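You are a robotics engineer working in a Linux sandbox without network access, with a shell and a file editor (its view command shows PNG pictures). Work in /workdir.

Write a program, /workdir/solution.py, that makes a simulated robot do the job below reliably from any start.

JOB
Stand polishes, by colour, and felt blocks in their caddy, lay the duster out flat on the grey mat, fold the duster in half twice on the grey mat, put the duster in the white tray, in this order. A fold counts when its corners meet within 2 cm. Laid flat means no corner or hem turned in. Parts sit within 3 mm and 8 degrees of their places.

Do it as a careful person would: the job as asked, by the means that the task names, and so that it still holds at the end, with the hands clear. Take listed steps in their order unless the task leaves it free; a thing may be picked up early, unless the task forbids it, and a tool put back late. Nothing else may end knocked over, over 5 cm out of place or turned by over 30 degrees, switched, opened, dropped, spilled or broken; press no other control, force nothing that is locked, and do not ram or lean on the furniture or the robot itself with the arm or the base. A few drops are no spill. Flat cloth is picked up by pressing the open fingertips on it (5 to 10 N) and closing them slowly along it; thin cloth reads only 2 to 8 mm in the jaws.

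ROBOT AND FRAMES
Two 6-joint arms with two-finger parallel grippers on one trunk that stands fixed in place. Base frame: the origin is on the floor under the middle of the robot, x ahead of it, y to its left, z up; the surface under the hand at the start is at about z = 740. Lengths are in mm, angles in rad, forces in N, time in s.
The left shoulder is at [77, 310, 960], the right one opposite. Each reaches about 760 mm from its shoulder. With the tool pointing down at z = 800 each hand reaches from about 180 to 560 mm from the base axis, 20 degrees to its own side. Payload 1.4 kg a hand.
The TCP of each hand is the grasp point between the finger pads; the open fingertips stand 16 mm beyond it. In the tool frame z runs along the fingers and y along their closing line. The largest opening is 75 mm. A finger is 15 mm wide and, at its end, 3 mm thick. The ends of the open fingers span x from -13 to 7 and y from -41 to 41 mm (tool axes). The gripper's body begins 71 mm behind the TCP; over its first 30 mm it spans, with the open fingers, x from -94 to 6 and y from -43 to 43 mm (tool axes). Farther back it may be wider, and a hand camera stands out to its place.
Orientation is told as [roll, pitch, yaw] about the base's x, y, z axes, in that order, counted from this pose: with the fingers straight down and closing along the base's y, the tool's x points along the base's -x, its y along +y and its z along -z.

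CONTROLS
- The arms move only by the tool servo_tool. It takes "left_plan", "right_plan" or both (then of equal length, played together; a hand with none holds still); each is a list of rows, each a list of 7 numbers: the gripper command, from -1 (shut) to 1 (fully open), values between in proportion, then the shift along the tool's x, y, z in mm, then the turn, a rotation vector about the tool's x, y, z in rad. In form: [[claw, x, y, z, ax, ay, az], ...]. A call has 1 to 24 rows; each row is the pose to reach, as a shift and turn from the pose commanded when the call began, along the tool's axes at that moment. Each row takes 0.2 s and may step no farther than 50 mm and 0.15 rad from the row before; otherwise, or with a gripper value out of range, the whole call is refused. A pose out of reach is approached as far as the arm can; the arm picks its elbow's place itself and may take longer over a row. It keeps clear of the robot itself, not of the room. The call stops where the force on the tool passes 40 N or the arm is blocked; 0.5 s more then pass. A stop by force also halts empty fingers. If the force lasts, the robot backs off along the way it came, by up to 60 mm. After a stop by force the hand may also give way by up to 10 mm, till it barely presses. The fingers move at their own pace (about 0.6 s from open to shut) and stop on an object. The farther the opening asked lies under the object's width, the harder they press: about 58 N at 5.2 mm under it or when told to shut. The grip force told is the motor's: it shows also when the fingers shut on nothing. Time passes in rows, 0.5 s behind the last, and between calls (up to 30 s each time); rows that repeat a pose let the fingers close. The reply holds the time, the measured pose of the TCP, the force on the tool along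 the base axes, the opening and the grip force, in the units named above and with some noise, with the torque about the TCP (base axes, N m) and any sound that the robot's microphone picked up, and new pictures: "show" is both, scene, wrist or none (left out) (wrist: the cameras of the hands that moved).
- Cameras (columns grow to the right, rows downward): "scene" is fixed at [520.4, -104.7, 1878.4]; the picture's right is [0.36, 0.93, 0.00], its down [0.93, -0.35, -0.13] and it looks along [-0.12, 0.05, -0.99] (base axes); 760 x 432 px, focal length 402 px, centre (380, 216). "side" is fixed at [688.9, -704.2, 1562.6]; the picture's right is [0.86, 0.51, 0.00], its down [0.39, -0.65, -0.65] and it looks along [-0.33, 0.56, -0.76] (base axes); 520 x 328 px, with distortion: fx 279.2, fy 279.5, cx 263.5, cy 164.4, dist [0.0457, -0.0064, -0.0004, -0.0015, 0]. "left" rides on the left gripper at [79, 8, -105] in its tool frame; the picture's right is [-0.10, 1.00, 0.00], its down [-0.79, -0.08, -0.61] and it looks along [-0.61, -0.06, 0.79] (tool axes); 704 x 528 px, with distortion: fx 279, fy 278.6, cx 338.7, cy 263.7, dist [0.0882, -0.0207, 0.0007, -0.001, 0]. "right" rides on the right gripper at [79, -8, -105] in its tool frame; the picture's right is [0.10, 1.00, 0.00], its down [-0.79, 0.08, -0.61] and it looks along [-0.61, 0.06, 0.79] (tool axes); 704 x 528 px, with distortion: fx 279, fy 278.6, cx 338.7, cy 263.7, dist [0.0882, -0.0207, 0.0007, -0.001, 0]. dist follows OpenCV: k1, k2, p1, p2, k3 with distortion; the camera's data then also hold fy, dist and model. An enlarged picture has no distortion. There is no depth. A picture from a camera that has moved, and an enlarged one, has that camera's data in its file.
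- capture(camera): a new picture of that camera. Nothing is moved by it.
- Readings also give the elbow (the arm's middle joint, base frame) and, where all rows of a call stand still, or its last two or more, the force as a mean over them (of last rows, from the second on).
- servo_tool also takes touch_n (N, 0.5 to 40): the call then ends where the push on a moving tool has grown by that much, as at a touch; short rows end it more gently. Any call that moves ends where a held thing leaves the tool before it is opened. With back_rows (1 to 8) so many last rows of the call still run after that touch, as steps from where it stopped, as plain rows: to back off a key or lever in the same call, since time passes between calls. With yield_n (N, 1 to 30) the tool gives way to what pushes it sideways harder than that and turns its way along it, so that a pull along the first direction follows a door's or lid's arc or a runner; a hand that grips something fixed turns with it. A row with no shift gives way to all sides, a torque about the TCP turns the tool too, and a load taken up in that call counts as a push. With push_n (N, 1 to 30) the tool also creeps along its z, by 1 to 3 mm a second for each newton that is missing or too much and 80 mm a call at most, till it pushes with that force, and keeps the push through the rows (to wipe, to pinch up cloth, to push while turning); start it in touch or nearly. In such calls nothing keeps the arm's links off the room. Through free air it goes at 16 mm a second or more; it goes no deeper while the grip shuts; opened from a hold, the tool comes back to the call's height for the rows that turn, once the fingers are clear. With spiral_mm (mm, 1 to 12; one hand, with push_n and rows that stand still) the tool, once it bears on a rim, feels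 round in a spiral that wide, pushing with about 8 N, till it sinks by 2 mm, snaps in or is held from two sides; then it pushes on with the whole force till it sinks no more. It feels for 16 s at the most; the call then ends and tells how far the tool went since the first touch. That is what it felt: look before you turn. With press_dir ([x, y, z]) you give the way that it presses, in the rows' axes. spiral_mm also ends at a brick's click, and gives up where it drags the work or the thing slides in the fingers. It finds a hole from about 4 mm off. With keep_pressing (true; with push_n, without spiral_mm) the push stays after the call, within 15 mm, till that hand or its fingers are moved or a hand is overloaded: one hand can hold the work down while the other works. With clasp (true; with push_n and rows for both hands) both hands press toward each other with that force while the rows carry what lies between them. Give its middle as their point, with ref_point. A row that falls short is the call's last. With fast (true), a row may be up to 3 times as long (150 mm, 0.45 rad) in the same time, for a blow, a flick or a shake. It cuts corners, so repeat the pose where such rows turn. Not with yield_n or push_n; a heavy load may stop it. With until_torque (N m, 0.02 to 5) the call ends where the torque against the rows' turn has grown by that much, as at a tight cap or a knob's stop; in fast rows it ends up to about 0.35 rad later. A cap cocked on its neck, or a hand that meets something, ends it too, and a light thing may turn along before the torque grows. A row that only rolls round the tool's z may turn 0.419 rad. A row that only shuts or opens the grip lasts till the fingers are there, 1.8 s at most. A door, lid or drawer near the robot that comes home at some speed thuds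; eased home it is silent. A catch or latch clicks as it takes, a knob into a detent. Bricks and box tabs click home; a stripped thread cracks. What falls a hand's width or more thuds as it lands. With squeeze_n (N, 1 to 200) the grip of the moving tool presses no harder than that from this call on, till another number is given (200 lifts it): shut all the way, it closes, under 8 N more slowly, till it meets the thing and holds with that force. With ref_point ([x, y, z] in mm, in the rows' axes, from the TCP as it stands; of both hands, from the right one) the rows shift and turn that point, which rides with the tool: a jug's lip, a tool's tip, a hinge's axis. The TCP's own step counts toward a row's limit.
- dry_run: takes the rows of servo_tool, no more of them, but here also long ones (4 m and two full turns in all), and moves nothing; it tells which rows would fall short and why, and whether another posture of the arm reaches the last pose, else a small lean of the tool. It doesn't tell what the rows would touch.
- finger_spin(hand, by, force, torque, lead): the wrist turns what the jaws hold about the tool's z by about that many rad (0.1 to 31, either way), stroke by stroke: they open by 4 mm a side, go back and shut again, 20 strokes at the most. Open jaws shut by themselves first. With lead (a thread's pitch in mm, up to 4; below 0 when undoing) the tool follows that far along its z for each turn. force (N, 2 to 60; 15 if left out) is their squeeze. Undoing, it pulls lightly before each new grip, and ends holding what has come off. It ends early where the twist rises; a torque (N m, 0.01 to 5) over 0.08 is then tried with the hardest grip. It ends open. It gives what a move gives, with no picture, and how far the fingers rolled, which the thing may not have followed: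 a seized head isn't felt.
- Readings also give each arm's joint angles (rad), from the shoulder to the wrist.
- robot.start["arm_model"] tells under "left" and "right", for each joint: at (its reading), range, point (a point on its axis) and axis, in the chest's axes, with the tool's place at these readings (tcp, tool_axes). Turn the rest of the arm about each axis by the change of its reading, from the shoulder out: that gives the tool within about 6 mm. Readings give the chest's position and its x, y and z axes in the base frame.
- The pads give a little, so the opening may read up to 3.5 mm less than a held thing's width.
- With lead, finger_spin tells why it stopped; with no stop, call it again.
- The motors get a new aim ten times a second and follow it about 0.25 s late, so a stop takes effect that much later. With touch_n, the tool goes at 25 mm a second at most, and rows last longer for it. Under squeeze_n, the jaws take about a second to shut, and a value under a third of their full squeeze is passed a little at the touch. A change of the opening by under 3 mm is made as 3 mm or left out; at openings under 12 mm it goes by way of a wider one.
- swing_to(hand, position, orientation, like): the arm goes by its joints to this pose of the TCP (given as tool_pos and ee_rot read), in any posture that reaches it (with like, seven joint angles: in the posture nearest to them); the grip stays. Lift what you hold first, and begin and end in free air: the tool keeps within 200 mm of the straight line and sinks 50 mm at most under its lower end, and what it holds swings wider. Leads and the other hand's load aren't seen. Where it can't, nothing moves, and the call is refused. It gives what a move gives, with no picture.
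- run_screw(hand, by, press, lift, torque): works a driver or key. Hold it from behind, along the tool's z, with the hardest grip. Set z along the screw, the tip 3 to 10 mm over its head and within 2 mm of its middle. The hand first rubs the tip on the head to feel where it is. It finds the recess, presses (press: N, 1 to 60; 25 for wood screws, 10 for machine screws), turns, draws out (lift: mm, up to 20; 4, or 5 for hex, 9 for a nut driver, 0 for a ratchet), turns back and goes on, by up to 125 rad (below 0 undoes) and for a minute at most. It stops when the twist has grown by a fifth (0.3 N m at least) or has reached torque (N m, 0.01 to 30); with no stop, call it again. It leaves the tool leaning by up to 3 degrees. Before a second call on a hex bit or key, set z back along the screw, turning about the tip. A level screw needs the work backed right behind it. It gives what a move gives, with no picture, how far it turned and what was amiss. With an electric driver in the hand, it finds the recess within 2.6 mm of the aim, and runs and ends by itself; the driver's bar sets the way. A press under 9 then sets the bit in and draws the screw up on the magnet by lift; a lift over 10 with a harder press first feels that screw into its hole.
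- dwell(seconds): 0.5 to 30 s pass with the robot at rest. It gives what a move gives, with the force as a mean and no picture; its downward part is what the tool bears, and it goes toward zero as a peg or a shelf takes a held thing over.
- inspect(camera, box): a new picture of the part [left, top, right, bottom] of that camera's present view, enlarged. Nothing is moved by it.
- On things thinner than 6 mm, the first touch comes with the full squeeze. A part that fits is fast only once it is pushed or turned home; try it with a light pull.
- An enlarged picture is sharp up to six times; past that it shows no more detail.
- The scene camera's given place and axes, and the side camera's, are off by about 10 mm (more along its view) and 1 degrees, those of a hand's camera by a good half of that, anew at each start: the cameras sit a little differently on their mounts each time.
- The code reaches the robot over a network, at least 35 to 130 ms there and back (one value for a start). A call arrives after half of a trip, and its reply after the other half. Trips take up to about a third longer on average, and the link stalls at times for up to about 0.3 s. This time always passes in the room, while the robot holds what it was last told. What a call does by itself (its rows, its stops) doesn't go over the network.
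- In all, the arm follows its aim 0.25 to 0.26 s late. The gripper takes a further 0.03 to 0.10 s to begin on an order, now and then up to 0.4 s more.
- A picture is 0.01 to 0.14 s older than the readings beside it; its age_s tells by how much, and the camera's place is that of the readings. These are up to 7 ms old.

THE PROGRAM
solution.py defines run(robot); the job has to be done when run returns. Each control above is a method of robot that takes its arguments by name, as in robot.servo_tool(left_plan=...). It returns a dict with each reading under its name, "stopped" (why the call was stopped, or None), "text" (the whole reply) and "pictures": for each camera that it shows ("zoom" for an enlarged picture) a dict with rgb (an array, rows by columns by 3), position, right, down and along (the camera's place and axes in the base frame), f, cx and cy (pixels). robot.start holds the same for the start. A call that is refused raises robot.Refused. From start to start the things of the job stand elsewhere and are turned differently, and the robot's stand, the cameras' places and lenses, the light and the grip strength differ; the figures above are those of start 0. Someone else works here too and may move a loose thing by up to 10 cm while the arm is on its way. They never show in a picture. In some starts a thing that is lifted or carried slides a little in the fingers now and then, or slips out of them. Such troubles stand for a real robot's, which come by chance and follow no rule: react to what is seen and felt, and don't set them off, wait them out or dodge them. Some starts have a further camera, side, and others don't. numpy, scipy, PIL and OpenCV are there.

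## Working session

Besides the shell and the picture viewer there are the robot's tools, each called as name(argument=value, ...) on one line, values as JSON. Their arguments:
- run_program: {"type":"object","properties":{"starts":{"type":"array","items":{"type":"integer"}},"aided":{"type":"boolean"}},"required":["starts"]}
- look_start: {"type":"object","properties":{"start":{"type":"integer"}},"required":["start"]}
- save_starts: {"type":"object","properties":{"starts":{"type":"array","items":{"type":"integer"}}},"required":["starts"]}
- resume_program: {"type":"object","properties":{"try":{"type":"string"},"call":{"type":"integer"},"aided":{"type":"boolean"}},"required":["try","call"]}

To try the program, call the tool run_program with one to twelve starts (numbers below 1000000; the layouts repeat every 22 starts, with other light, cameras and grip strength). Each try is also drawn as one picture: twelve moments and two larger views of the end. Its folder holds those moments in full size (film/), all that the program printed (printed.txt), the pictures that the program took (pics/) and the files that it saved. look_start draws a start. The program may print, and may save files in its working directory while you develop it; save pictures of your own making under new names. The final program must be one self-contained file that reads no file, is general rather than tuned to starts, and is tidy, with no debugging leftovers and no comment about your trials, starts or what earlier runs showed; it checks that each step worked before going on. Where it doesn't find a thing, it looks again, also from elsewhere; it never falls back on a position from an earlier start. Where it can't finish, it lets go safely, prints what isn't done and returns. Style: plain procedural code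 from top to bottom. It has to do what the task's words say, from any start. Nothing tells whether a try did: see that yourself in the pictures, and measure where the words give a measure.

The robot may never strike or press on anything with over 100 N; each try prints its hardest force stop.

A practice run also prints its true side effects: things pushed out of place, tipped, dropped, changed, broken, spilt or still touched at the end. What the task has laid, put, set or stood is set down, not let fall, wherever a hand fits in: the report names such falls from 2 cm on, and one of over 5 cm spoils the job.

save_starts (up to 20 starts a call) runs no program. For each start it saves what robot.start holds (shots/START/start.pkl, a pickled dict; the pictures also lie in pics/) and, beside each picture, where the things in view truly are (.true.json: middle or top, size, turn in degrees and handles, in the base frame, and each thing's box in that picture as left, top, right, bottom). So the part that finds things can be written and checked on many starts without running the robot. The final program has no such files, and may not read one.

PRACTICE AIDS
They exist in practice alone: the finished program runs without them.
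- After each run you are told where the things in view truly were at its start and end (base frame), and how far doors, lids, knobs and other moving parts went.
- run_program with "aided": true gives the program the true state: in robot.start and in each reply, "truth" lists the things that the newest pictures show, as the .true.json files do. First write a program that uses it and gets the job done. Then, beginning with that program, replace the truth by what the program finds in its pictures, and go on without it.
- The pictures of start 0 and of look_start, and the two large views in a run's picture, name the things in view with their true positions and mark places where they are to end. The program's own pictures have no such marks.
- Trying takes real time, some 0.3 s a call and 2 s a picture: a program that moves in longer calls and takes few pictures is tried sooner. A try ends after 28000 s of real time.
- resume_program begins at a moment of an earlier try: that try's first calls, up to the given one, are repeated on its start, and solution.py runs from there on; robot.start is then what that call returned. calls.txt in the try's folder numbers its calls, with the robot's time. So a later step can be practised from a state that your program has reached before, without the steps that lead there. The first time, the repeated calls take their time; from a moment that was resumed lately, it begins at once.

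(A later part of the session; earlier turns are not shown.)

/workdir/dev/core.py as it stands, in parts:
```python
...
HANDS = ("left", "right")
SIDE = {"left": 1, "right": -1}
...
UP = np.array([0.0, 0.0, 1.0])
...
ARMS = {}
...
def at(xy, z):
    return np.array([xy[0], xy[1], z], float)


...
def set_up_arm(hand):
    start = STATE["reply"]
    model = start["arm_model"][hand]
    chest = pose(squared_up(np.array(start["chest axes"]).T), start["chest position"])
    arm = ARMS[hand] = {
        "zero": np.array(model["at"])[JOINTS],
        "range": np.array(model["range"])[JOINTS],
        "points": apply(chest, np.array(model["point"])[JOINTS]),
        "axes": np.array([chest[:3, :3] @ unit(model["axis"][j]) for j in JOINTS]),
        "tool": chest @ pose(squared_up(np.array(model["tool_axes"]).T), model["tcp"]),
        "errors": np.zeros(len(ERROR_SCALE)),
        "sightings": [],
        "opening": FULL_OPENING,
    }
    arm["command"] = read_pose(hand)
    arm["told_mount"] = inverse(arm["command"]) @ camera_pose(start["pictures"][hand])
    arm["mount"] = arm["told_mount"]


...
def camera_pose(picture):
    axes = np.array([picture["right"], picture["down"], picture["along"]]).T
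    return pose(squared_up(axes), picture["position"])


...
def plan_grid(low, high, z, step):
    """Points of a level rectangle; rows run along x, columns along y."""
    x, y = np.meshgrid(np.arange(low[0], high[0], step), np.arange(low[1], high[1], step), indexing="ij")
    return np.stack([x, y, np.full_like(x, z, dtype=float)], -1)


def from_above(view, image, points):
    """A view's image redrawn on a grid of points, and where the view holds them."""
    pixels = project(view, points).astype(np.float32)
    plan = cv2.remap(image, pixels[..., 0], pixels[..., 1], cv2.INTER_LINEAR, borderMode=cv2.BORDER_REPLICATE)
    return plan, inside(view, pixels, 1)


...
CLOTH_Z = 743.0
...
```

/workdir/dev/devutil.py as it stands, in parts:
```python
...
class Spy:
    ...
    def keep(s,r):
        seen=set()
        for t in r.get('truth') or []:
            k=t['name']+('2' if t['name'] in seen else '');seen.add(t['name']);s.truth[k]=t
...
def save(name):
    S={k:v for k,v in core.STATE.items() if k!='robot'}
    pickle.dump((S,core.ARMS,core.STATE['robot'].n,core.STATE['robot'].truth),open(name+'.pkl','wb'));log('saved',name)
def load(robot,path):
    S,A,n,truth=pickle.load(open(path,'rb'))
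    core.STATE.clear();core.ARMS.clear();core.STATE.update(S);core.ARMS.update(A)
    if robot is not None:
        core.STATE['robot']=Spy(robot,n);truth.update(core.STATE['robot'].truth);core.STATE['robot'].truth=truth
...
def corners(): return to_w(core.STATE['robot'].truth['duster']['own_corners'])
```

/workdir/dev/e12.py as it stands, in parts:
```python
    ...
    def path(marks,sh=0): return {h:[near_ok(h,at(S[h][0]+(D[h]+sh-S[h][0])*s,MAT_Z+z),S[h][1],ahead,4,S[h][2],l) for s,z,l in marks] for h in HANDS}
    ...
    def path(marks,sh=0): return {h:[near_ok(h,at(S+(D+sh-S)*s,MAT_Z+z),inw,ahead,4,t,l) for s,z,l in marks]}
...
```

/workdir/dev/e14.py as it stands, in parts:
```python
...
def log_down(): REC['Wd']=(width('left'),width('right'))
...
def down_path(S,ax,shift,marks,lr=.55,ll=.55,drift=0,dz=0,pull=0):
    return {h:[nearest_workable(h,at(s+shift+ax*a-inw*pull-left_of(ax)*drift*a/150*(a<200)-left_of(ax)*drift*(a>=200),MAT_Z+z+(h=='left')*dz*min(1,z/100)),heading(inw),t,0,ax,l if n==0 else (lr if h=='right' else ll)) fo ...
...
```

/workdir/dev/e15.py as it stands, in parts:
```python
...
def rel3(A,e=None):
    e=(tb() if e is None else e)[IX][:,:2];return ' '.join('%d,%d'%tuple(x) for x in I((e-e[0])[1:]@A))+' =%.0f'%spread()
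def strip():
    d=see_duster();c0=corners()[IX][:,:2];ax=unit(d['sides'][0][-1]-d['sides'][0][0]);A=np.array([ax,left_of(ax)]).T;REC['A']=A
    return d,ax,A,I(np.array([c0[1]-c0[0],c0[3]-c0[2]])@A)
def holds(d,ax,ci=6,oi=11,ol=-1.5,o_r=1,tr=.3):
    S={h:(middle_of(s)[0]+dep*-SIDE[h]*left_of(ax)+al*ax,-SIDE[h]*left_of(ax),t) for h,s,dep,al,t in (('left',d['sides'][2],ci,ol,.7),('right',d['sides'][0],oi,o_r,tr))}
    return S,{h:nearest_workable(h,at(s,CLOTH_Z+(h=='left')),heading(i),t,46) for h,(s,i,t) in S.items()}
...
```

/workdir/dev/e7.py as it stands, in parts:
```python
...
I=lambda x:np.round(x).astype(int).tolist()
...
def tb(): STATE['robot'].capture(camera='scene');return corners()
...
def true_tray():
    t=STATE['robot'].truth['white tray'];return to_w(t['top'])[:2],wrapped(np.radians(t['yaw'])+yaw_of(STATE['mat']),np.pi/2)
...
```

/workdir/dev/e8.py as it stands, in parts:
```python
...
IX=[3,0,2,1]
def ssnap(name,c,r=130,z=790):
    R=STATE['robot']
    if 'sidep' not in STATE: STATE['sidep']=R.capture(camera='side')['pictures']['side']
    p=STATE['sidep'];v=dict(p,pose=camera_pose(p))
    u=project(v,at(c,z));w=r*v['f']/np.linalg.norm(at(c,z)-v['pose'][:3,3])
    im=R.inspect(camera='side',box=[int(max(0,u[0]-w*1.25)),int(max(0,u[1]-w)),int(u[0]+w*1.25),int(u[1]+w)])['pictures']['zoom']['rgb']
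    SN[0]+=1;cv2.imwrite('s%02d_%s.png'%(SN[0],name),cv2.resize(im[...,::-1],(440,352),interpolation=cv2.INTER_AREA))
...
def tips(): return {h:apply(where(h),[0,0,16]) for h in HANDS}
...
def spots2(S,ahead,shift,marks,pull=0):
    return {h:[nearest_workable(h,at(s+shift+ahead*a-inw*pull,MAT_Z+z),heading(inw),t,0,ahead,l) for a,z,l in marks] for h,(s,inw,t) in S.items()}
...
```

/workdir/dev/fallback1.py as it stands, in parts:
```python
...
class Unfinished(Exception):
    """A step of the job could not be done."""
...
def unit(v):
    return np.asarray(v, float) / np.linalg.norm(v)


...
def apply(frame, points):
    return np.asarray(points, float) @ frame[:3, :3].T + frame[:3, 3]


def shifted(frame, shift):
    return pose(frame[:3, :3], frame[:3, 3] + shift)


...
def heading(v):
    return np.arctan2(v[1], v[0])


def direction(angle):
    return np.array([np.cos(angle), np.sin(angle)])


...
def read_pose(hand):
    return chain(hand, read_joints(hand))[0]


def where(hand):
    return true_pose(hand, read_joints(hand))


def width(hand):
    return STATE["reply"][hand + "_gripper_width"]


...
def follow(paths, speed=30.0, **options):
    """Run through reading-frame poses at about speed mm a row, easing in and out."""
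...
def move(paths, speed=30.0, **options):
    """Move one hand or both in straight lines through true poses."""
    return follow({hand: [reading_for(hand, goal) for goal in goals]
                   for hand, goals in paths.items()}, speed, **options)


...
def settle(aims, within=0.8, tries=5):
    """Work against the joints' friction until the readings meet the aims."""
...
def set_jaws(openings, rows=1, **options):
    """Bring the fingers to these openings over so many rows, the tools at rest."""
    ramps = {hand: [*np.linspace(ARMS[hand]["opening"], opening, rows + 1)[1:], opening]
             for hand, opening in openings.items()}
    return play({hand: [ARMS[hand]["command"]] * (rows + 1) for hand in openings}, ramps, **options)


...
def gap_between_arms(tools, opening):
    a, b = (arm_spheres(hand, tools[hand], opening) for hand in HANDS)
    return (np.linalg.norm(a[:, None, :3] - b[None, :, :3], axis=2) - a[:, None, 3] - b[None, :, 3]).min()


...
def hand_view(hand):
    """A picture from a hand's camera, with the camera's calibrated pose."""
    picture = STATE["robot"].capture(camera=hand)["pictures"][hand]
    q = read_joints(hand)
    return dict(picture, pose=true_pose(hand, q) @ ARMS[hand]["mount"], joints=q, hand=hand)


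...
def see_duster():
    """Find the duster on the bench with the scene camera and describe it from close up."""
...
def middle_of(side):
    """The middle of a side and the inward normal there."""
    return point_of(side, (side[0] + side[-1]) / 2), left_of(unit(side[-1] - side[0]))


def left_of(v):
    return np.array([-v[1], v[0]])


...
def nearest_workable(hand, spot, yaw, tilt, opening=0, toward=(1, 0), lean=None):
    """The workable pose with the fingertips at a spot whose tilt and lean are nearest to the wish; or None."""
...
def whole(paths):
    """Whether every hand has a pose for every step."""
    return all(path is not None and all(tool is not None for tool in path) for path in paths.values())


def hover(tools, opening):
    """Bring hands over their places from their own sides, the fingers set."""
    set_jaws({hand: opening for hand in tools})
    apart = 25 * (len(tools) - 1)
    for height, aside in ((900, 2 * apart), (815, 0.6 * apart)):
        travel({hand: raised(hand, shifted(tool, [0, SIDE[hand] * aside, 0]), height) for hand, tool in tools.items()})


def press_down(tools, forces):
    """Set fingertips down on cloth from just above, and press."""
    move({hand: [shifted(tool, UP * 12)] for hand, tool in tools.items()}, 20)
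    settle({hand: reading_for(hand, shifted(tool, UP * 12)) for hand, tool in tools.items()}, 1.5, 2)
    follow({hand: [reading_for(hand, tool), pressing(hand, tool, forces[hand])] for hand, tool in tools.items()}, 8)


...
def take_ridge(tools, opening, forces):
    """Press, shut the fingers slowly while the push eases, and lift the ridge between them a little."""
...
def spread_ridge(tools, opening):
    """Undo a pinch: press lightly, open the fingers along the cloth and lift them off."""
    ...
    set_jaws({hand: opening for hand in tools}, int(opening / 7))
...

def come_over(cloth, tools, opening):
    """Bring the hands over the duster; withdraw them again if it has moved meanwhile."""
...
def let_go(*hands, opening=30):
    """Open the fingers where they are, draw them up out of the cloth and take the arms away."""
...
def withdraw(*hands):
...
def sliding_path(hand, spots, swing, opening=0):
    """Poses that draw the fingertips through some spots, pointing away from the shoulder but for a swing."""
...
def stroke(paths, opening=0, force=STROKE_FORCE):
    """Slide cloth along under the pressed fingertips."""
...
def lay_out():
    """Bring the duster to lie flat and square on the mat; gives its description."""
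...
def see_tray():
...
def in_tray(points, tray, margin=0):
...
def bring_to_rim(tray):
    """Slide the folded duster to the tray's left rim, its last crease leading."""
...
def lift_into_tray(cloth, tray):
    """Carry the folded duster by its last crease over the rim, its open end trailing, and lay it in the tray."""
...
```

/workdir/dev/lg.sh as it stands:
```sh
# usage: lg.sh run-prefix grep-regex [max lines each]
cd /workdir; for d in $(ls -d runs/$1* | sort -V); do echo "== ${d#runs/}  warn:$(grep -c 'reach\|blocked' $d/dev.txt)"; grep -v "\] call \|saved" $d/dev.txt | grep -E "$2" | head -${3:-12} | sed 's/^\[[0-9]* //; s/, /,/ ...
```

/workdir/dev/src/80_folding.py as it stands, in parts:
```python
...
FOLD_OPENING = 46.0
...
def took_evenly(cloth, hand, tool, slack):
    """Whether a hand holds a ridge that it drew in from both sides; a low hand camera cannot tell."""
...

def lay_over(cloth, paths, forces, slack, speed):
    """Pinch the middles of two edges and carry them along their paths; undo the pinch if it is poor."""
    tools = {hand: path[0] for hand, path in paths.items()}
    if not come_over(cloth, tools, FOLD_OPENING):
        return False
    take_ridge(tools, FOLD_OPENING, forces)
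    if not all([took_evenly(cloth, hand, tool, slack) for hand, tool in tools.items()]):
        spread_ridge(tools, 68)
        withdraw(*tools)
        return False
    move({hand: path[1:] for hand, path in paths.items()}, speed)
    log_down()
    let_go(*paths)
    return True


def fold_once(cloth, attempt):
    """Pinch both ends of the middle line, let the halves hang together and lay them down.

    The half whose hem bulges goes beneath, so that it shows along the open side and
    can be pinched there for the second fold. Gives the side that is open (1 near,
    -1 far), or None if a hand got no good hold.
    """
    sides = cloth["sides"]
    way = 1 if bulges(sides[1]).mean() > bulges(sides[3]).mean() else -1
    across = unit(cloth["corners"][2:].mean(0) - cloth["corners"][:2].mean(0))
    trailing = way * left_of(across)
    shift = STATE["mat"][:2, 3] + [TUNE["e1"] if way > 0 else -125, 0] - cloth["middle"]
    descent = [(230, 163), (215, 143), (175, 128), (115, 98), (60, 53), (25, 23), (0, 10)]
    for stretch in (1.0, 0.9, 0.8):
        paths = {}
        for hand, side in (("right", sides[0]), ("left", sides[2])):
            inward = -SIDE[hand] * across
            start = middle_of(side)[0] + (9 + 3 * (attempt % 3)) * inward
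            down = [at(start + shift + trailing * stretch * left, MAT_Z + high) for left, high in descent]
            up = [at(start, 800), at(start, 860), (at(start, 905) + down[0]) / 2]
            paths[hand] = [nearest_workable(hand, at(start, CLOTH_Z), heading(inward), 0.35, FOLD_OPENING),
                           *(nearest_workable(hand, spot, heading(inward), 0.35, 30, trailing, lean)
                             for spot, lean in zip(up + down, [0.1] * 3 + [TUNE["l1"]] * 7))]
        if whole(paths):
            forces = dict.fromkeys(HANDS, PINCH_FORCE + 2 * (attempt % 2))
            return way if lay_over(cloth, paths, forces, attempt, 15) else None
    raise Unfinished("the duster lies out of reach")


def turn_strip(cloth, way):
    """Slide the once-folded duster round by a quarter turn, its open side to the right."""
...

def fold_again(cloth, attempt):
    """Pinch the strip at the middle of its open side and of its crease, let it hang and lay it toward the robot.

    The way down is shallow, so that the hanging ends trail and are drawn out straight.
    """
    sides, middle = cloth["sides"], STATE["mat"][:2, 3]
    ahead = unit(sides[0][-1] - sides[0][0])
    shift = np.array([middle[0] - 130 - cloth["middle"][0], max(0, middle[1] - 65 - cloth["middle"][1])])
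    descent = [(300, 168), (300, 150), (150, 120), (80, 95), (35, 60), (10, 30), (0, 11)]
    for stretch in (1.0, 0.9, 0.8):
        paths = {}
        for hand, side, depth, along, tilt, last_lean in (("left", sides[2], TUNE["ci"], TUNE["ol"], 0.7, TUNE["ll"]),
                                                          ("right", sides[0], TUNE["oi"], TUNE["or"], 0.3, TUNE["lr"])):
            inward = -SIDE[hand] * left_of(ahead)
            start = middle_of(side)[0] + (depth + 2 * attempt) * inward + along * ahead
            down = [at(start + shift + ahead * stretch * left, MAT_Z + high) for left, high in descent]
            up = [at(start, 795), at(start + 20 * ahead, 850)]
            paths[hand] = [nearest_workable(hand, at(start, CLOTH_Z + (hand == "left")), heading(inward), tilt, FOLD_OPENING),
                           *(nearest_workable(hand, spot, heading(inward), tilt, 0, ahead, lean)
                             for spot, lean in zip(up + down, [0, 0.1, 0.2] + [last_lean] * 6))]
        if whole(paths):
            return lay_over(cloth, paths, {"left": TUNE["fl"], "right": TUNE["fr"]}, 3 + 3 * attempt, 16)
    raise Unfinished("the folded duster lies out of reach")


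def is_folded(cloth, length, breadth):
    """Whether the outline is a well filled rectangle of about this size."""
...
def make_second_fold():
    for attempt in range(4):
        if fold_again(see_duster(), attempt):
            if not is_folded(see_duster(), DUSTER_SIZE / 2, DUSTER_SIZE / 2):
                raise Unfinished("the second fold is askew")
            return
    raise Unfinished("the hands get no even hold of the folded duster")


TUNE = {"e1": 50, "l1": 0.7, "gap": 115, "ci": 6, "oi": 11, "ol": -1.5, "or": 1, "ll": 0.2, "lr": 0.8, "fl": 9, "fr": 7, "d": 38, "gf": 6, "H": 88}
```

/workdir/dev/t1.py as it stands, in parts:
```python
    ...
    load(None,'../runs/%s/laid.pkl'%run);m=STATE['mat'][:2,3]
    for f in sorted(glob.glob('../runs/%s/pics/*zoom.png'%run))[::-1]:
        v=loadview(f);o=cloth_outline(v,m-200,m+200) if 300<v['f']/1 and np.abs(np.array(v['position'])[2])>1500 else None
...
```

View /workdir/out/a.png

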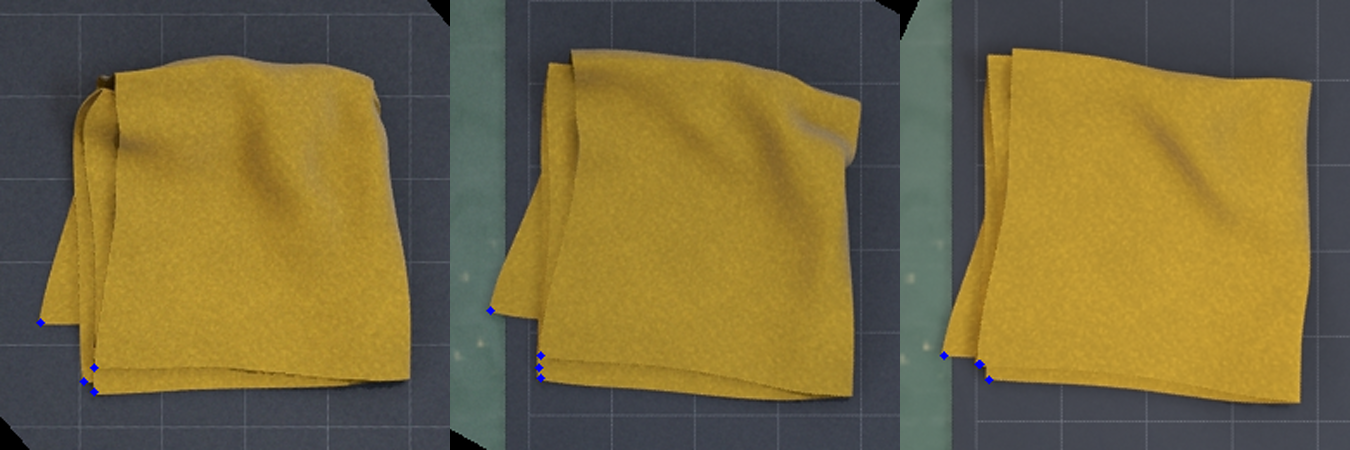

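```bash
cd /workdir/dev; sed -n '/^def ssnap/,/^def stage/p' e8.py; cat >> e15.py <<'E'
def st3(name,A,pics=''):
    e=tb()[IX];t=tips();v=e-t['right'];u=e-t['left']
    log(name,'R',I(np.linalg.norm(v,axis=1)),'L',I(np.linalg.norm(u,axis=1)),' '.join('%d,%d,%d'%tuple(x) for x in I(np.c_[v[:,:2]@A,v[:,2]])),'gap',I(np.linalg.norm(t['left']-t['right'])),'W',width('left'),width('right'))
    for h in HANDS:
        if h[0] in pics:
            im=hand_view(h)['rgb'][:400,90:590,::-1];SN[0]+=1;cv2.imwrite('s%02d_w%s%s.png'%(SN[0],h[0],name),im)
E
cat > ../solution.py <<'E'
import sys,os; sys.path.insert(0,'/workdir/dev')
from e15 import *
@guarded
def run(robot):
    load(robot,'/workdir/runs/096_start10/turned.pkl');LIMIT[0]=750
    d,ax,A,t=strip();S,G=holds(d,ax);hover(G,46);take_ridge(G,46,{'left':9,'right':7});st3('p',A,'rl')
    shift=np.array([STATE['mat'][0,3]-130-d['middle'][0],max(0,STATE['mat'][1,3]-65-d['middle'][1])])
    move(spots2(S,ax,np.zeros(2),[(0,53,0),(20,108,.1)]),12);st3('u',A,'r')
    P=down_path(S,ax,shift,[(300,168,.2),*L3(SH2)],lr=.4,ll=.4)
    for n in range(7):
        move({h:[p[n]] for h,p in P.items()},16)
        if n in (0,2,3,4,6): st3('d%d'%n,A,'r'+'l'*(n==0))
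    ssnap('end',tips()['right'][:2]+[70,60],130,760)
E
python3 -c "import e15"
```

```text
def ssnap(name,c,r=130,z=790):
    R=STATE['robot']
    if 'sidep' not in STATE: STATE['sidep']=R.capture(camera='side')['pictures']['side']
    p=STATE['sidep'];v=dict(p,pose=camera_pose(p))
    u=project(v,at(c,z));w=r*v['f']/np.linalg.norm(at(c,z)-v['pose'][:3,3])
    im=R.inspect(camera='side',box=[int(max(0,u[0]-w*1.25)),int(max(0,u[1]-w)),int(u[0]+w*1.25),int(u[1]+w)])['pictures']['zoom']['rgb']
    SN[0]+=1;cv2.imwrite('s%02d_%s.png'%(SN[0],name),cv2.resize(im[...,::-1],(440,352),interpolation=cv2.INTER_AREA))
def zs(name,hand,w=150):
    a=ARMS[hand];k='wc'+hand
    if k not in STATE: STATE[k]=hand_view(hand)
    u=project(STATE[k],[0,0,25],a['mount'])
    r=STATE['robot'].inspect(camera=hand,box=[int(u[0]-w*1.33),int(max(0,u[1]-w*1.3)),int(u[0]+w*1.33),int(min(527,u[1]+w*.7))])
    SN[0]+=1;im=r['pictures']['zoom']['rgb'][...,::-1]
    cv2.imwrite('s%02d_%s.png'%(SN[0],name),cv2.resize(np.clip((im/255.)**.75*255,0,255).astype('uint8'),(400,300),interpolation=cv2.INTER_AREA))
def tips(): return {h:apply(where(h),[0,0,16]) for h in HANDS}
def stage(name,A,pics=''):
```

resume_program(try="096_start10", call=135, aided=true)

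```text
start 10: the program ran to its end; ended at 275 s after 37 calls; force stops 0; side effects: pk cloth is still touched; picture: runs/122_start10/film.png
truly, at the start (base frame, mm): polish caddy middle [523.0, 510.0, 757.0], turned 108.0 degrees; coarse polish middle [406.0, 521.0, 786.0], turned -124.0 degrees; medium polish middle [302.0, 413.0, 786.0], turned 31.0 degrees; fine polish middle [270.0, 577.0, 786.0], turned -176.0 degrees; felt block middle [363.0, 642.0, 772.0], turned 42.0 degrees; felt block middle [380.0, 422.0, 772.0], turned -103.0 degrees; duster middle [345.0, -246.0, 741.0], its own corners [[189.0, -90.0, 735.0], [191.0, -389.0, 735.0], [493.0, -395.0, 741.0], [492.0, -95.0, 742.0]], 100% lying open; grey mat top [425.0, 170.0, 742.0], turned -90.0 degrees; white tray top [604.0, -192.0, 744.0], turned -94.0 degrees; tray middle [604.0, -192.0, 752.0], turned -94.0 degrees
truly, at the end (base frame, mm): polish caddy middle [523.0, 510.0, 757.0], turned 108.0 degrees; coarse polish middle [406.0, 521.0, 786.0], turned -124.0 degrees; medium polish middle [302.0, 413.0, 786.0], turned 31.0 degrees; fine polish middle [270.0, 577.0, 786.0], turned -176.0 degrees; felt block middle [363.0, 642.0, 772.0], turned 42.0 degrees; felt block middle [380.0, 422.0, 772.0], turned -103.0 degrees; duster middle [348.0, 108.0, 748.0], its own corners [[413.0, 36.0, 743.0], [422.0, 36.0, 747.0], [430.0, 45.0, 744.0], [426.0, 51.0, 743.0]], 25% lying open; grey mat top [425.0, 170.0, 742.0], turned -90.0 degrees; white tray top [604.0, -192.0, 744.0], turned -94.0 degrees; tray middle [604.0, -192.0, 752.0], turned -94.0 degrees
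```

```bash
cd /workdir/dev; sh lg.sh 122 . 14 | cut -c1-170; python3 - <<'E'
import cv2,glob,numpy as np
f=sorted(glob.glob('/workdir/runs/122*/s*.png'));f=[x for x in f if 'solution' not in x];ims=[]
for x in f:
    im=cv2.resize(cv2.imread(x),(375,300),interpolation=cv2.INTER_AREA);cv2.putText(im,x.split('/')[-1][4:-4],(4,18),0,.6,(255,255,255),2);ims.append(im)
while len(ims)%4: ims.append(ims[0]*0)
cv2.imwrite('/workdir/out/a.png',np.vstack([np.hstack(ims[i:i+4]) for i in range(0,len(ims),4)]))
E
```

```text
== 122_start10  warn:0
255] p R [134,138,136,130] L [179,185,185,183] -133,-11,-14 -136,-16,-13 135,-7,-14 129,-10,-13 gap 113 W 1.7 2.8
258] u R [122,123,122,118] L [172,177,180,178] -61,-11,-105 -64,-18,-103 58,-20,-105 51,-21,-104 gap 111 W 1.7 2.8
262] d0 R [139,140,138,125] L [181,185,186,182] 8,-1,-139 7,-7,-139 11,-11,-137 17,-20,-122 gap 111 W 1.7 2.8
267] d2 R [129,124,130,126] L [173,177,177,181] 53,6,-117 39,-6,-117 57,1,-116 49,-10,-115 gap 113 W 1.7 2.8
269] d3 R [121,113,123,115] L [169,172,174,175] 78,2,-93 63,-11,-93 82,-4,-92 72,-14,-89 gap 114 W 1.7 2.8
271] d4 R [123,112,126,117] L [170,170,176,176] 107,4,-60 94,-9,-60 112,-2,-59 102,-12,-56 gap 114 W 1.7 2.8
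274] d6 R [134,121,137,130] L [174,174,181,180] 133,7,-15 120,-8,-15 137,2,-14 129,-8,-11 gap 113 W 1.7 2.8
```

View /workdir/out/a.png

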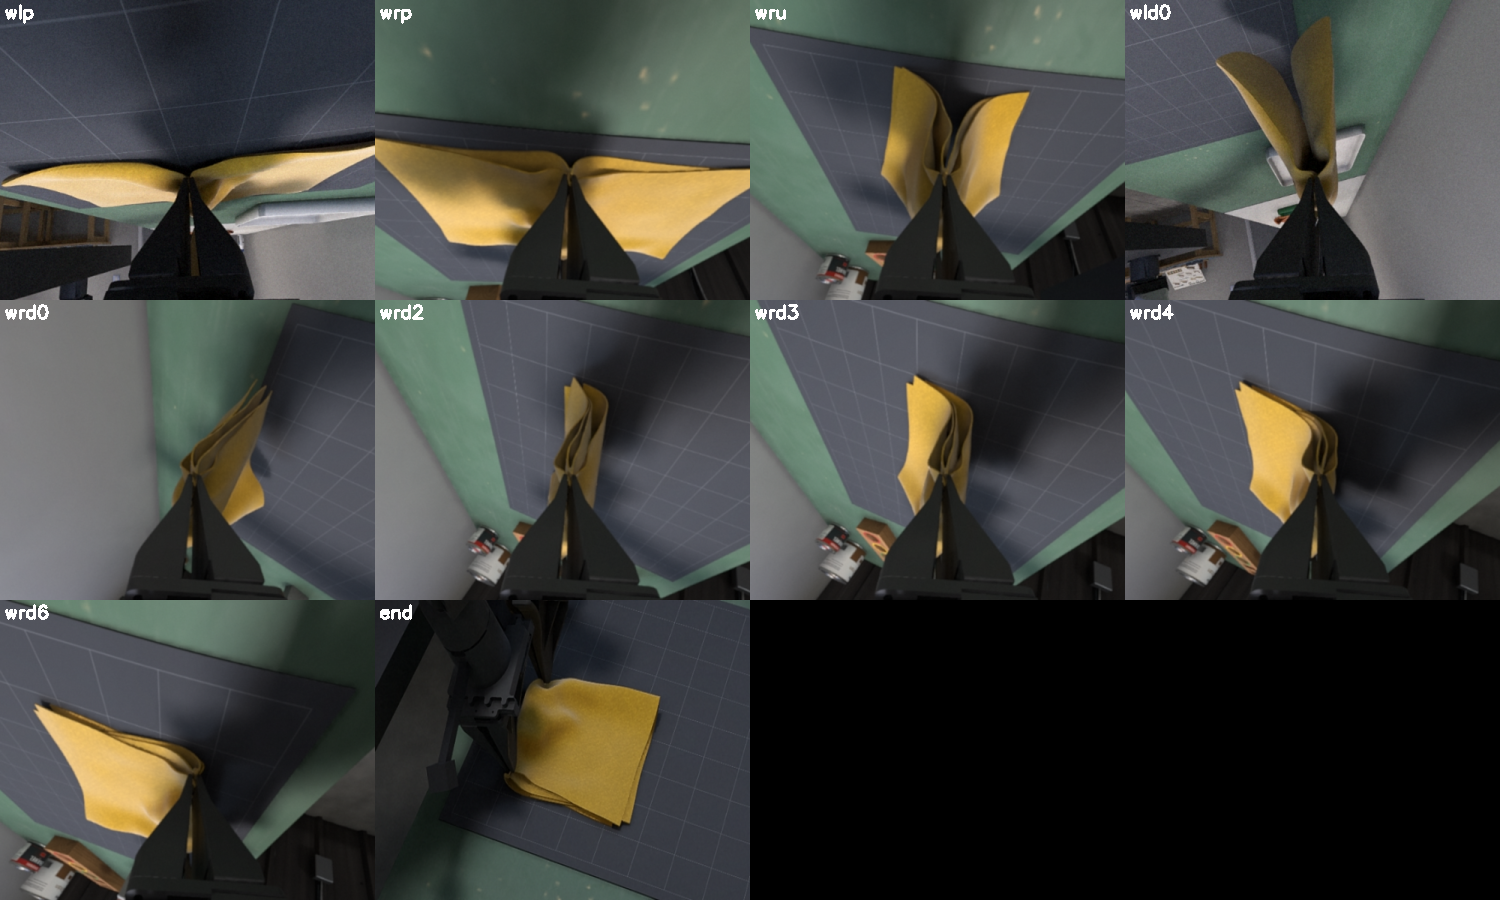

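```bash
cd /workdir/dev; cat >> e15.py <<'E'
def step_of(outline,ax):
    A=np.c_[ax,left_of(ax)];l=outline@A
    low=outline[(l@[.25,-1]).argmax()];near=np.linalg.norm(outline-low,axis=1)<65
    front=outline[near][(l[near]@[1,-.45]).argmax()]
    return low,(front-low)@A
def pinpull(ax,A,pulls,inset=(10,4),F=6):
    d=see_duster();low,st=step_of(d['outline'],ax);e=corners()[IX][:,:2];log('step',I(st),'low err',I((low-e[1])@A),rel3(A,corners()))
    R=where('right');spot=low-ax*inset[0]+left_of(ax)*inset[1]
    for yaw in heading(ax)-np.array([1.57,1.3,1.0,.7]):
        pin=nearest_workable('left',at(spot,CLOTH_Z),yaw,.6)
        if pin is not None: break
    log('pin yaw %.1f'%yaw,'gap',I(gap_between_arms({'left':pin,'right':R},0)))
    set_jaws({'left':30},4);L=where('left');move({'left':[shifted(L,UP*40)]},15);set_jaws({'left':0});log('rel',rel3(A))
    move({'left':[shifted(L,UP*45+at(ax*70,0)),shifted(pin,UP*45)]},25);press_down({'left':pin},{'left':F})
    log('pinned',rel3(A),I((apply(where('left'),[7,0,16])[:2]-corners()[IX][1,:2])@A));C=ARMS['right']['command'];r0=where('right')[:2,3]
    for p in pulls:
        follow({'right':[shifted(C,at(-ax*p,0))]},6);log('pull',p,I((where('right')[:2,3]-r0)@A),rel3(A))
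    move({'left':[shifted(pin,UP*30)]},10);log('unpinned',rel3(A))
    let_go(*HANDS);d=see_duster();log('END',rel3(A,corners()));keep('fold2',d)
def hang_lay(marks=SH2,endx=-130,**k):
    d,ax,A,t=strip();log('TB0',t);S,G=holds(d,ax,**k);hover(G,46);take_ridge(G,46,{'left':9,'right':7})
    shift=np.array([STATE['mat'][0,3]+endx-d['middle'][0],max(0,STATE['mat'][1,3]-65-d['middle'][1])])
    move(spots2(S,ax,np.zeros(2),[(0,53,0),(20,108,.1)]),12)
    for k in (1,.9,.8):
        P=down_path(S,ax,shift,[(300*k,168,.2),*[(a*k,z,0) for a,z in marks]],lr=.45,ll=.3)
        if whole(P): break
    move(P,16);log('W',width('left'),width('right'));return ax,A
E
cat > ../solution.py <<'E'
import sys,os; sys.path.insert(0,'/workdir/dev')
from e15 import *
@guarded
def run(robot):
    load(robot,'/workdir/runs/096_start10/turned.pkl');LIMIT[0]=750
    ax,A=hang_lay();save('held');pinpull(ax,A,(6,12,18,24))
E
python3 -c "import e15"
```

```text
(no output)
```

resume_program(try="096_start10", call=135, aided=true)

```text
start 10: the program ran to its end; ended at 304 s after 41 calls; force stops 0; side effects: none; picture: runs/123_start10/film.png
truly, at the start (base frame, mm): polish caddy middle [523.0, 510.0, 757.0], turned 108.0 degrees; coarse polish middle [406.0, 521.0, 786.0], turned -124.0 degrees; medium polish middle [302.0, 413.0, 786.0], turned 31.0 degrees; fine polish middle [270.0, 577.0, 786.0], turned -176.0 degrees; felt block middle [363.0, 642.0, 772.0], turned 42.0 degrees; felt block middle [380.0, 422.0, 772.0], turned -103.0 degrees; duster middle [345.0, -246.0, 741.0], its own corners [[189.0, -90.0, 735.0], [191.0, -389.0, 735.0], [493.0, -395.0, 741.0], [492.0, -95.0, 742.0]], 100% lying open; grey mat top [425.0, 170.0, 742.0], turned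 -90.0 degrees; white tray top [604.0, -192.0, 744.0], turned -94.0 degrees; tray middle [604.0, -192.0, 752.0], turned -94.0 degrees
truly, at the end (base frame, mm): polish caddy middle [523.0, 510.0, 757.0], turned 108.0 degrees; coarse polish middle [406.0, 521.0, 786.0], turned -124.0 degrees; medium polish middle [302.0, 413.0, 786.0], turned 31.0 degrees; fine polish middle [270.0, 577.0, 786.0], turned -176.0 degrees; felt block middle [363.0, 642.0, 772.0], turned 42.0 degrees; felt block middle [380.0, 422.0, 772.0], turned -103.0 degrees; duster middle [340.0, 106.0, 750.0], its own corners [[405.0, 38.0, 743.0], [403.0, 27.0, 746.0], [417.0, 34.0, 744.0], [411.0, 43.0, 743.0]], 27% lying open; grey mat top [425.0, 170.0, 742.0], turned -90.0 degrees; white tray top [604.0, -192.0, 744.0], turned -94.0 degrees
```

```bash
cd /workdir/dev; sh lg.sh 123 . 18 | cut -c1-170
```

```text
== 123_start10  warn:0
235] TB0 [[-4,-4],[-4,0]]
268] W 1.7 2.2
268] step [19,9] low err [-7,-10] -7,-6 5,-9 -13,-16 =21
268] pin yaw -1.6 gap 42
273] rel -7,-5 5,-9 -13,-16 =21
280] pinned -7,-5 4,-9 -14,-15 =21 [-19,-6]
281] pull 6 [-4,1] -7,-5 4,-9 -14,-15 =21
282] pull 12 [-7,1] -7,-5 4,-9 -14,-15 =21
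284] pull 18 [-11,1] -6,-6 5,-9 -12,-16 =20
285] pull 24 [-16,1] -7,-5 5,-9 -7,-15 =17
288] unpinned -6,-5 6,-10 -9,-17 =19
304] END -6,-5 6,-9 -8,-16 =18
```

```bash
cd /workdir/dev; python3 - <<'E'
p='src/80_folding.py';s=open(p).read()
a=s.index('def lay_over');b=s.index('def fold_once')
s=s[:a]+'''def lay_over(cloth, paths, opening, forces, slack):
    """Pinch the middles of two edges and carry them along their paths; undo the pinch if it is poor."""
    tools = {hand: path[0] for hand, path in paths.items()}
    if not come_over(cloth, tools, opening):
        return False
    take_ridge(tools, opening, forces)
    if not all([took_evenly(cloth, hand, tool, slack) for hand, tool in tools.items()]):
        spread_ridge(tools, 68)
        withdraw(*tools)
        return False
    move({hand: path[1:] for hand, path in paths.items()}, 16)
    log_down()
    return True


'''+s[b:]
s=s.replace('''            return way if lay_over(cloth, paths, forces, attempt, 15) else None
''','''            if not lay_over(cloth, paths, TUNE["op1"], forces, attempt):
                return None
            let_go(*HANDS)
            return way
''')
s=s.replace('start = middle_of(side)[0] + (9 + 3 * (attempt % 3)) * inward','start = middle_of(side)[0] + (9 + 3 * (attempt % 3)) * inward + TUNE["o1"] * (hand == "right") * left_of(across)')
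s=s.replace('''            return lay_over(cloth, paths, {"left": TUNE["fl"], "right": TUNE["fr"]}, 3 + 3 * attempt, 16)
''','''            if not lay_over(cloth, paths, FOLD_OPENING, {"left": TUNE["fl"], "right": TUNE["fr"]}, 4 + 3 * attempt):
                return False
            even_corners(ahead)
            let_go(*HANDS)
            return True
''')
s=s.replace('''def fold_again(''','''def smooth_strip(cloth):
    """Stroke both ends of the once-folded duster outward."""
    ahead = unit(cloth["sides"][0][-1] - cloth["sides"][0][0])
    paths = {}
    for hand, side in (("right", cloth["sides"][1]), ("left", cloth["sides"][3])):
        start = middle_of(side)[0] + SIDE[hand] * (55 * ahead + 25 * left_of(ahead))
        tries = (sliding_path(hand, np.linspace(start, start - SIDE[hand] * 28 * ahead, 3), swing) for swing in (0.4, 0.8, 0, 1.2))
        paths[hand] = next((path for path in tries if whole({hand: path})), None)
    if whole(paths):
        stroke(paths)


def corner_step(outline, ahead):
    """The layer's corner that stands out on the open side, and how far the foremost corner lies ahead and left of it."""
    axes = np.c_[ahead, left_of(ahead)]
    straggler = outline[(outline @ axes @ [0.25, -1]).argmax()]
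    steps = (outline[np.linalg.norm(outline - straggler, axis=1) < 65] - straggler) @ axes
    return straggler, steps[(steps @ [1, -0.45]).argmax()]


def even_corners(ahead):
    """An outer layer bellies at the crease and falls short. Pin its corner and draw the held crease back."""
    for attempt in range(3):
        straggler, step = corner_step(see_duster()["outline"], ahead)
        log_step(step, straggler)
        spot = at(straggler - 9 * ahead + 4 * left_of(ahead), CLOTH_Z)
        pins = (nearest_workable("left", spot, heading(ahead) - turn, 0.6) for turn in (1.57, 1.3, 1.0, 0.7))
        pin = next((pin for pin in pins if pin is not None), None)
        if np.linalg.norm(step) < 12 or step.min() < 4 or pin is None or attempt == 2:
            return
        if attempt == 0:
            set_jaws({"left": 30}, 4)
            aside = shifted(where("left"), UP * 45)
            move({"left": [aside]}, 15)
            set_jaws({"left": 0})
        aside = shifted(aside, at(ahead * 70 * (attempt == 0), 0))
        move({"left": [aside, shifted(pin, UP * 45)]}, 25)
        press_down({"left": pin}, {"left": 6})
        back = shifted(read_pose("right"), at(-ahead * min(8 + step.mean(), 36), 0))
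        follow({"right": [shifted(ARMS["right"]["command"], back[:3, 3] - read_pose("right")[:3, 3])]}, 6)
        settle({"right": back}, 2, 2)
        log_pull(back)
        move({"left": [shifted(pin, UP * 45), aside]}, 20)


def fold_again(''')
s=s.replace('''                raise Unfinished("the second fold is askew")
            return
''','''                raise Unfinished("the second fold is askew")
            return
        smooth_strip(see_duster())
''')
s=s.replace('"ol": -1.5, "or": 1, "ll": 0.2, "lr": 0.8','"ol": -1, "or": 0, "ll": 0.3, "lr": 0.6, "op1": 42, "o1": 1.5')
open(p,'w').write(s)
E
python3 mk.py; sed -n '/^def tray_end/,/^def wide/p' e9.py; cat > e16.py <<'E'
from e15 import *
def log_step(step,low):
    e=corners()[IX][:,:2];log('S',I(step),'BN TN BF TF'.split()[np.linalg.norm(e-low,axis=1).argmin()],rel3(REC['A'],corners()),*(['W',REC.pop('Wd')] if 'Wd' in REC else []))
    REC['r0']=read_pose('right')[:2,3]
def log_pull(back): log('pulled',I((read_pose('right')[:2,3]-REC['r0'])@REC['A'])[0],rel3(REC['A']))
core.log_step=log_step;core.log_pull=log_pull
def log_taken(cloth,taken):
    for h,x in taken.items():
        t=apply(where(h),[7,0,16]);y=where(h)[:2,1];l=tb()[:,:2]-t[:2];k=np.argsort(np.abs(l@left_of(y)))
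        log('TK',h[0],I(x),sorted(I(l[k[:2]]@y))[::-1] if cloth['area']>7e4 else I(l[IX]@y),width(h))
core.log_taken=log_taken
def log_cloth(d,steps): REC['nlay']=steps[:];REC['layA']=d['area']/9e4
core.log_cloth=log_cloth
def step1():
    for n in range(6):
        d=lay_out();log('LAY',''.join(s[0] for s in REC['nlay']),'%.3f'%REC['layA']);keep('laid',d);way=fold_once(d,n)
        if way: break
    else: raise Unfinished('no pinch 1')
    d=see_duster();keep('fold1',d)
    if not is_folded(d,300,150): log('NOT FOLDED 1')
    turn_strip(d,way);d=see_duster();keep('turned',d)
def step2():
    for n in range(3):
        d,ax,A,t=strip();log('TB0',t)
        if fold_again(d,n): break
        smooth_strip(see_duster())
    else: raise Unfinished('no pinch 2')
    d=see_duster();log('F2',rel3(A,corners()),'' if is_folded(d,150,150) else 'NOT');keep('fold2',d)
def log_clamp():
    w=direction(true_tray()[1]+np.pi/2);A=np.array([w,left_of(w)]).T
    if 'sl' in REC: log('SL',REC.pop('sl').count('['),rel3(A),width('right'))
    else: log('IN',rel3(A))
core.log_clamp=log_clamp
def step3():
    tray=see_tray();t0=true_tray()[0]
    for n in range(3):
        d=bring_to_rim(tray);w=direction(true_tray()[1]+np.pi/2);A=np.array([w,left_of(w)]).T;log('RIM',rel3(A,corners()));keep('staged',d);lift_into_tray(d,tray);d=see_duster()
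        if in_tray(d['middle'],tray): break
    t=true_tray()[0];o=(d['outline']-t)@A;log('TR',rel3(A,corners()),'box',I([o.min(0),o.max(0)]),'tray',I(t-t0));keep('tray',d)
E
cat > lg2.sh <<'E'
for d in $(ls -d /workdir/runs/$1_* | sort -t t -k3 -n); do echo "== ${d##*start}: $(grep -E "$2" $d/dev.txt | grep -v saved | sed 's/^\[[0-9]* [0-9]*\] //' | cut -c1-${3:-110} | tr '\n' '|')"; done
E
cat > ../solution.py <<'E'
import sys,os; sys.path.insert(0,'/workdir/dev')
from e16 import *
@guarded
def run(robot):
    load(robot,'/workdir/runs/096_start10/turned.pkl');LIMIT[0]=750
    step2();smooth_strip;step3()
E
python3 -c "import e16"
```

```text
2185 lines; dup set() unused [] undefined set()
def tray_end():
    d=see_duster();e=corners();t2=true_tray();R=rot(UP*(t2[1]+np.pi/2))[:2,:2];o=(d['outline']-t2[0])@R
    log('TR max %.1f'%spread(),I((e-e.mean(0))[IX,:2]@R),'z',I(e[IX,2]-744),'box',I([o.min(0),o.max(0)]),'moved',I(t2[0]-REC['t0']));keep('tray',d)
def wide(op=58,ti=0,H=88,tf=9,pics=True,lean=.1,end=-22,tilt=.68):
```

resume_program(try="096_start10", call=135, aided=true)

```text
start 10: the program ran to its end; ended at 421 s after 101 calls; force stops 0; side effects: none; picture: runs/124_start10/film.png
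truly, at the start (base frame, mm): polish caddy middle [523.0, 510.0, 757.0], turned 108.0 degrees; coarse polish middle [406.0, 521.0, 786.0], turned -124.0 degrees; medium polish middle [302.0, 413.0, 786.0], turned 31.0 degrees; fine polish middle [270.0, 577.0, 786.0], turned -176.0 degrees; felt block middle [363.0, 642.0, 772.0], turned 42.0 degrees; felt block middle [380.0, 422.0, 772.0], turned -103.0 degrees; duster middle [345.0, -246.0, 741.0], its own corners [[189.0, -90.0, 735.0], [191.0, -389.0, 735.0], [493.0, -395.0, 741.0], [492.0, -95.0, 742.0]], 100% lying open; grey mat top [425.0, 170.0, 742.0], turned -90.0 degrees; white tray top [604.0, -192.0, 744.0], turned -94.0 degrees; tray middle [604.0, -192.0, 752.0], turned -94.0 degrees
truly, at the end (base frame, mm): polish caddy middle [523.0, 510.0, 757.0], turned 108.0 degrees; coarse polish middle [406.0, 521.0, 786.0], turned -124.0 degrees; medium polish middle [302.0, 413.0, 786.0], turned 31.0 degrees; fine polish middle [270.0, 577.0, 786.0], turned -176.0 degrees; felt block middle [363.0, 642.0, 772.0], turned 42.0 degrees; felt block middle [380.0, 422.0, 772.0], turned -103.0 degrees; duster middle [609.0, -192.0, 753.0], its own corners [[697.0, -143.0, 745.0], [659.0, -287.0, 748.0], [665.0, -288.0, 746.0], [658.0, -280.0, 745.0]], 25% lying open; grey mat top [425.0, 170.0, 742.0], turned -90.0 degrees; white tray top [608.0, -203.0, 744.0], turned -94.0 degrees
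```

```bash
cd /workdir/dev; sh lg2.sh 124 . 260
```

```text
== 10: TB0 [[-4, -4], [-4, 0]]|TK r [10, 14] [130, 133, -138, -135] 2.5|S [18, 10] TF -9,-2 6,2 -12,-8 =21 W (1.7, 2.2)|pulled -24 -9,-3 6,3 1,-11 =16|S [12, 12] TF -8,-2 7,2 -4,-10 =16|call 171 servo_tool stopped:  ["right hand out of reach, approached as far as the arm can: row 1 (row 1: the arm would meet the robot's body; short by 6.0 mm and 0.017 rad)"] [] |call 172 servo_tool stopped:  ["right hand out of reach, approached as far as the arm can: row 1 (row 1: the arm would meet the robot's body; short by 5.0 mm and 0.017 rad)"] [] |pulled -15 -8,-2 6,4 5,-10 =15|S [8, 10] TF -8,-2 7,3 -1,-8 =16|F2 -8,-2 7,3 -1,-8 =16 |RIM -3,9 1,-7 -6,3 =16|SL 3 2,8 -5,-16 2,-18 =26 6.2|IN 142,-34 -4,-10 3,-12 =148|TR 139,-29 -7,-8 -7,-1 =149 box [[-77, -84], [100, 71]] tray [4, -11]|
```

```bash
cd /workdir/dev; cat > zm.py <<'E'
import sys,glob,cv2,json,numpy as np
from core import *
r,first=sys.argv[1],int(sys.argv[2]);ims=[]
d=glob.glob('/workdir/runs/'+r)[0]
for f in sorted(glob.glob(d+'/pics/*zoom.png'),key=lambda f:int(f.split('/')[-1].split('_')[0]))[first:]:
    j=json.load(open(f[:-3]+'json'));v=dict(j,rgb=cv2.imread(f));v['pose']=camera_pose(v)
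    c=np.array(v['position'])+np.array(v['along'])*1100+(np.array(v['right'])*(v['rgb'].shape[1]/2-v['cx'])+np.array(v['down'])*(v['rgb'].shape[0]/2-v['cy']))/v['f']*1100
    im,ok=from_above(v,v['rgb'],plan_grid(c[:2]-140,c[:2]+139.9,744,1.12));im=(im*ok[...,None]).astype('uint8').copy()
    cv2.putText(im,f.split('/')[-1][:3]+' %d,%d'%tuple(c[:2]),(4,16),0,.5,(255,255,255),1);ims.append(im[:250,:250])
while len(ims)%6: ims.append(ims[0]*0)
cv2.imwrite('/workdir/out/a.png',np.vstack([np.hstack(ims[i:i+6]) for i in range(0,len(ims),6)]))
E
python3 zm.py '124*' -7; for r in 116 119; do grep -h "\] SL" /workdir/runs/${r}_*/dev.txt | cut -c9-130; done
```

```text
] SL 1.69 [241, -150] max 21.3
] SL 0.06 [241, -138] max 23.6
] SL -0.01 [-4, 9] max 23.3
] SL 1.75 [251, -127] max 153.2
] SL 0.12 [235, -138] max 153.2
] SL 0.18 [1, 14] max 153.0
] SL 0.03 [1, 2] max 153.1
] SL 1.57 [2, 2] max 154.2
] SL -0.22 [24, 24] max 151.5
] SL -0.67 [-36, -13] max 153.1
] SL -0.12 [1, 0] max 153.4
] SL 1.43 [2, 1] max 154.4
] SL -0.07 [-18, 17] max 140.2
] SL 0.13 [8, 3] max 143.0
] SL 1.84 [248, -55] max 18.8
] SL 0.06 [246, -45] max 19.6
] SL 0.03 [-11, 5] max 19.6
] SL 0.0 [0, 3] max 19.4
] SL 1.89 [236, -38] max 25.6
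] SL 0.06 [235, -30] max 27.3
] SL 0.03 [-13, 7] max 26.9
] SL 0.01 [-2, 2] max 27.5
] SL 1.7 [228, -64] max 34.0
] SL 0.1 [224, -54] max 33.6
] SL -0.69 [20, 33] max 32.8
] SL -0.24 [-6, -5] max 33.1
] SL -0.02 [1, 3] max 33.5
] SL 1.9 [218, -33] max 53.5
] SL 0.49 [241, 7] max 50.4
] SL -0.13 [35, 34] max 49.5
] SL -0.05 [-6, -4] max 50.3
] SL 1.62 [279, -99] max 17.0
] SL 0.01 [284, -94] max 18.4
] SL 0.02 [-9, 7] max 19.8
] SL -0.0 [-3, 4] max 20.5
] SL 1.66 [255, -34] max 19.4
] SL 0.06 [255, -28] max 19.2
] SL 0.04 [-13, 7] max 19.2
] SL -0.0 [-2, 0] max 19.8
] SL 1.64 [290, -39] max 56.6
] SL 0.35 [288, -11] max 55.7
] SL 0.03 [43, 24] max 49.0
] SL 0.12 [2, 3] max 55.0
] SL  1.92[213, -166] 0.33[208, -159] 0.09[-9, 13]
] SL  1.65[257, -104] 0.27[259, -90] 0.05[-12, 17] 0.01[11, -6] -0.01[-2, 2]
] SL  1.79[229, -73] 0.21[233, -61] -0.01[-6, 7]
] SL  1.58[228, -69] 0.05[227, -62] 0.03[-13, 9] -0.00[4, 1]
] SL  1.80[244, -76] 0.47[240, -58] 0.03[-7, 9]
] SL  1.21[2, 15] 0.18[6, 20] -0.05[2, -5]
] SL  1.67[255, -68] 0.15[263, -56] 0.02[-12, 7] 0.00[-1, 1]
] SL  1.61[272, -94] 0.10[253, -90] 0.03[11, -7] -0.03[-10, -5] -0.00[-4, -3]
] SL  1.52[311, -42] 0.15[312, -30] 0.02[-10, 10] 0.01[-1, 2]
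```

View /workdir/out/a.png

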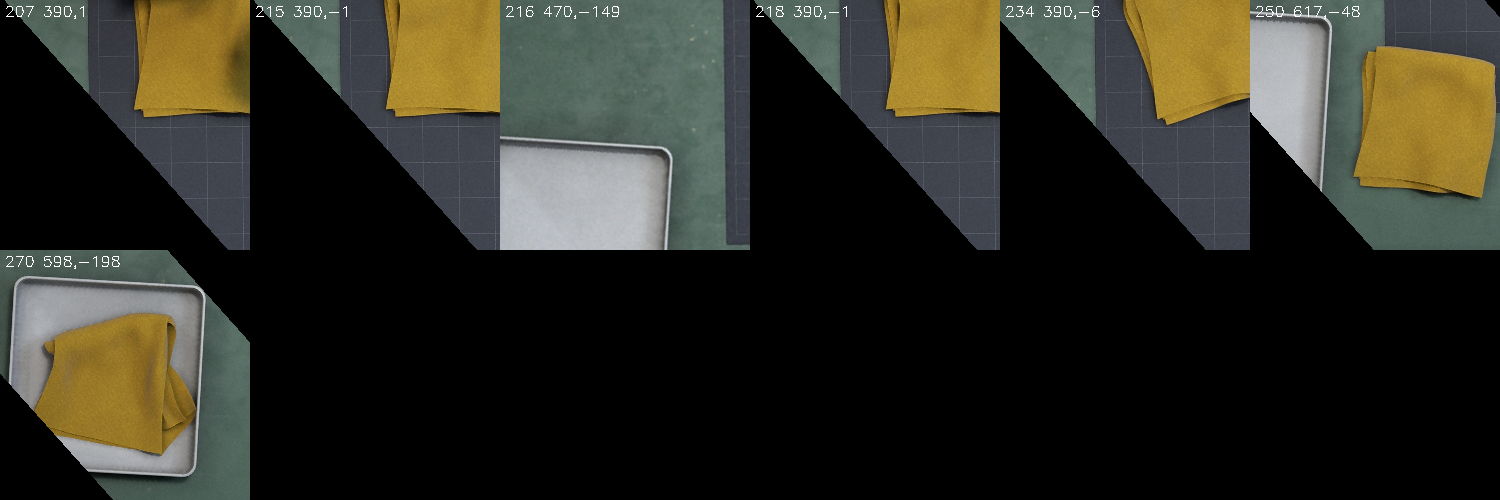

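```bash
cd /workdir/dev; python3 - <<'E'
import cv2,glob,numpy as np
ims=[]
for r,k in (('117_start7',-1),('119_start6',-1),('119_start3',-1),('119_start9',-1)):
    f=sorted(glob.glob('/workdir/runs/%s/pics/*left.png'%r),key=lambda f:int(f.split('/')[-1].split('_')[0]))[k]
    im=cv2.imread(f)[130:400];cv2.putText(im,r,(4,18),0,.6,(255,255,255),2);ims.append(im)
cv2.imwrite('/workdir/out/a.png',np.vstack([np.hstack(ims[:2]),np.hstack(ims[2:])]))
E
```

```text
(no output)
```

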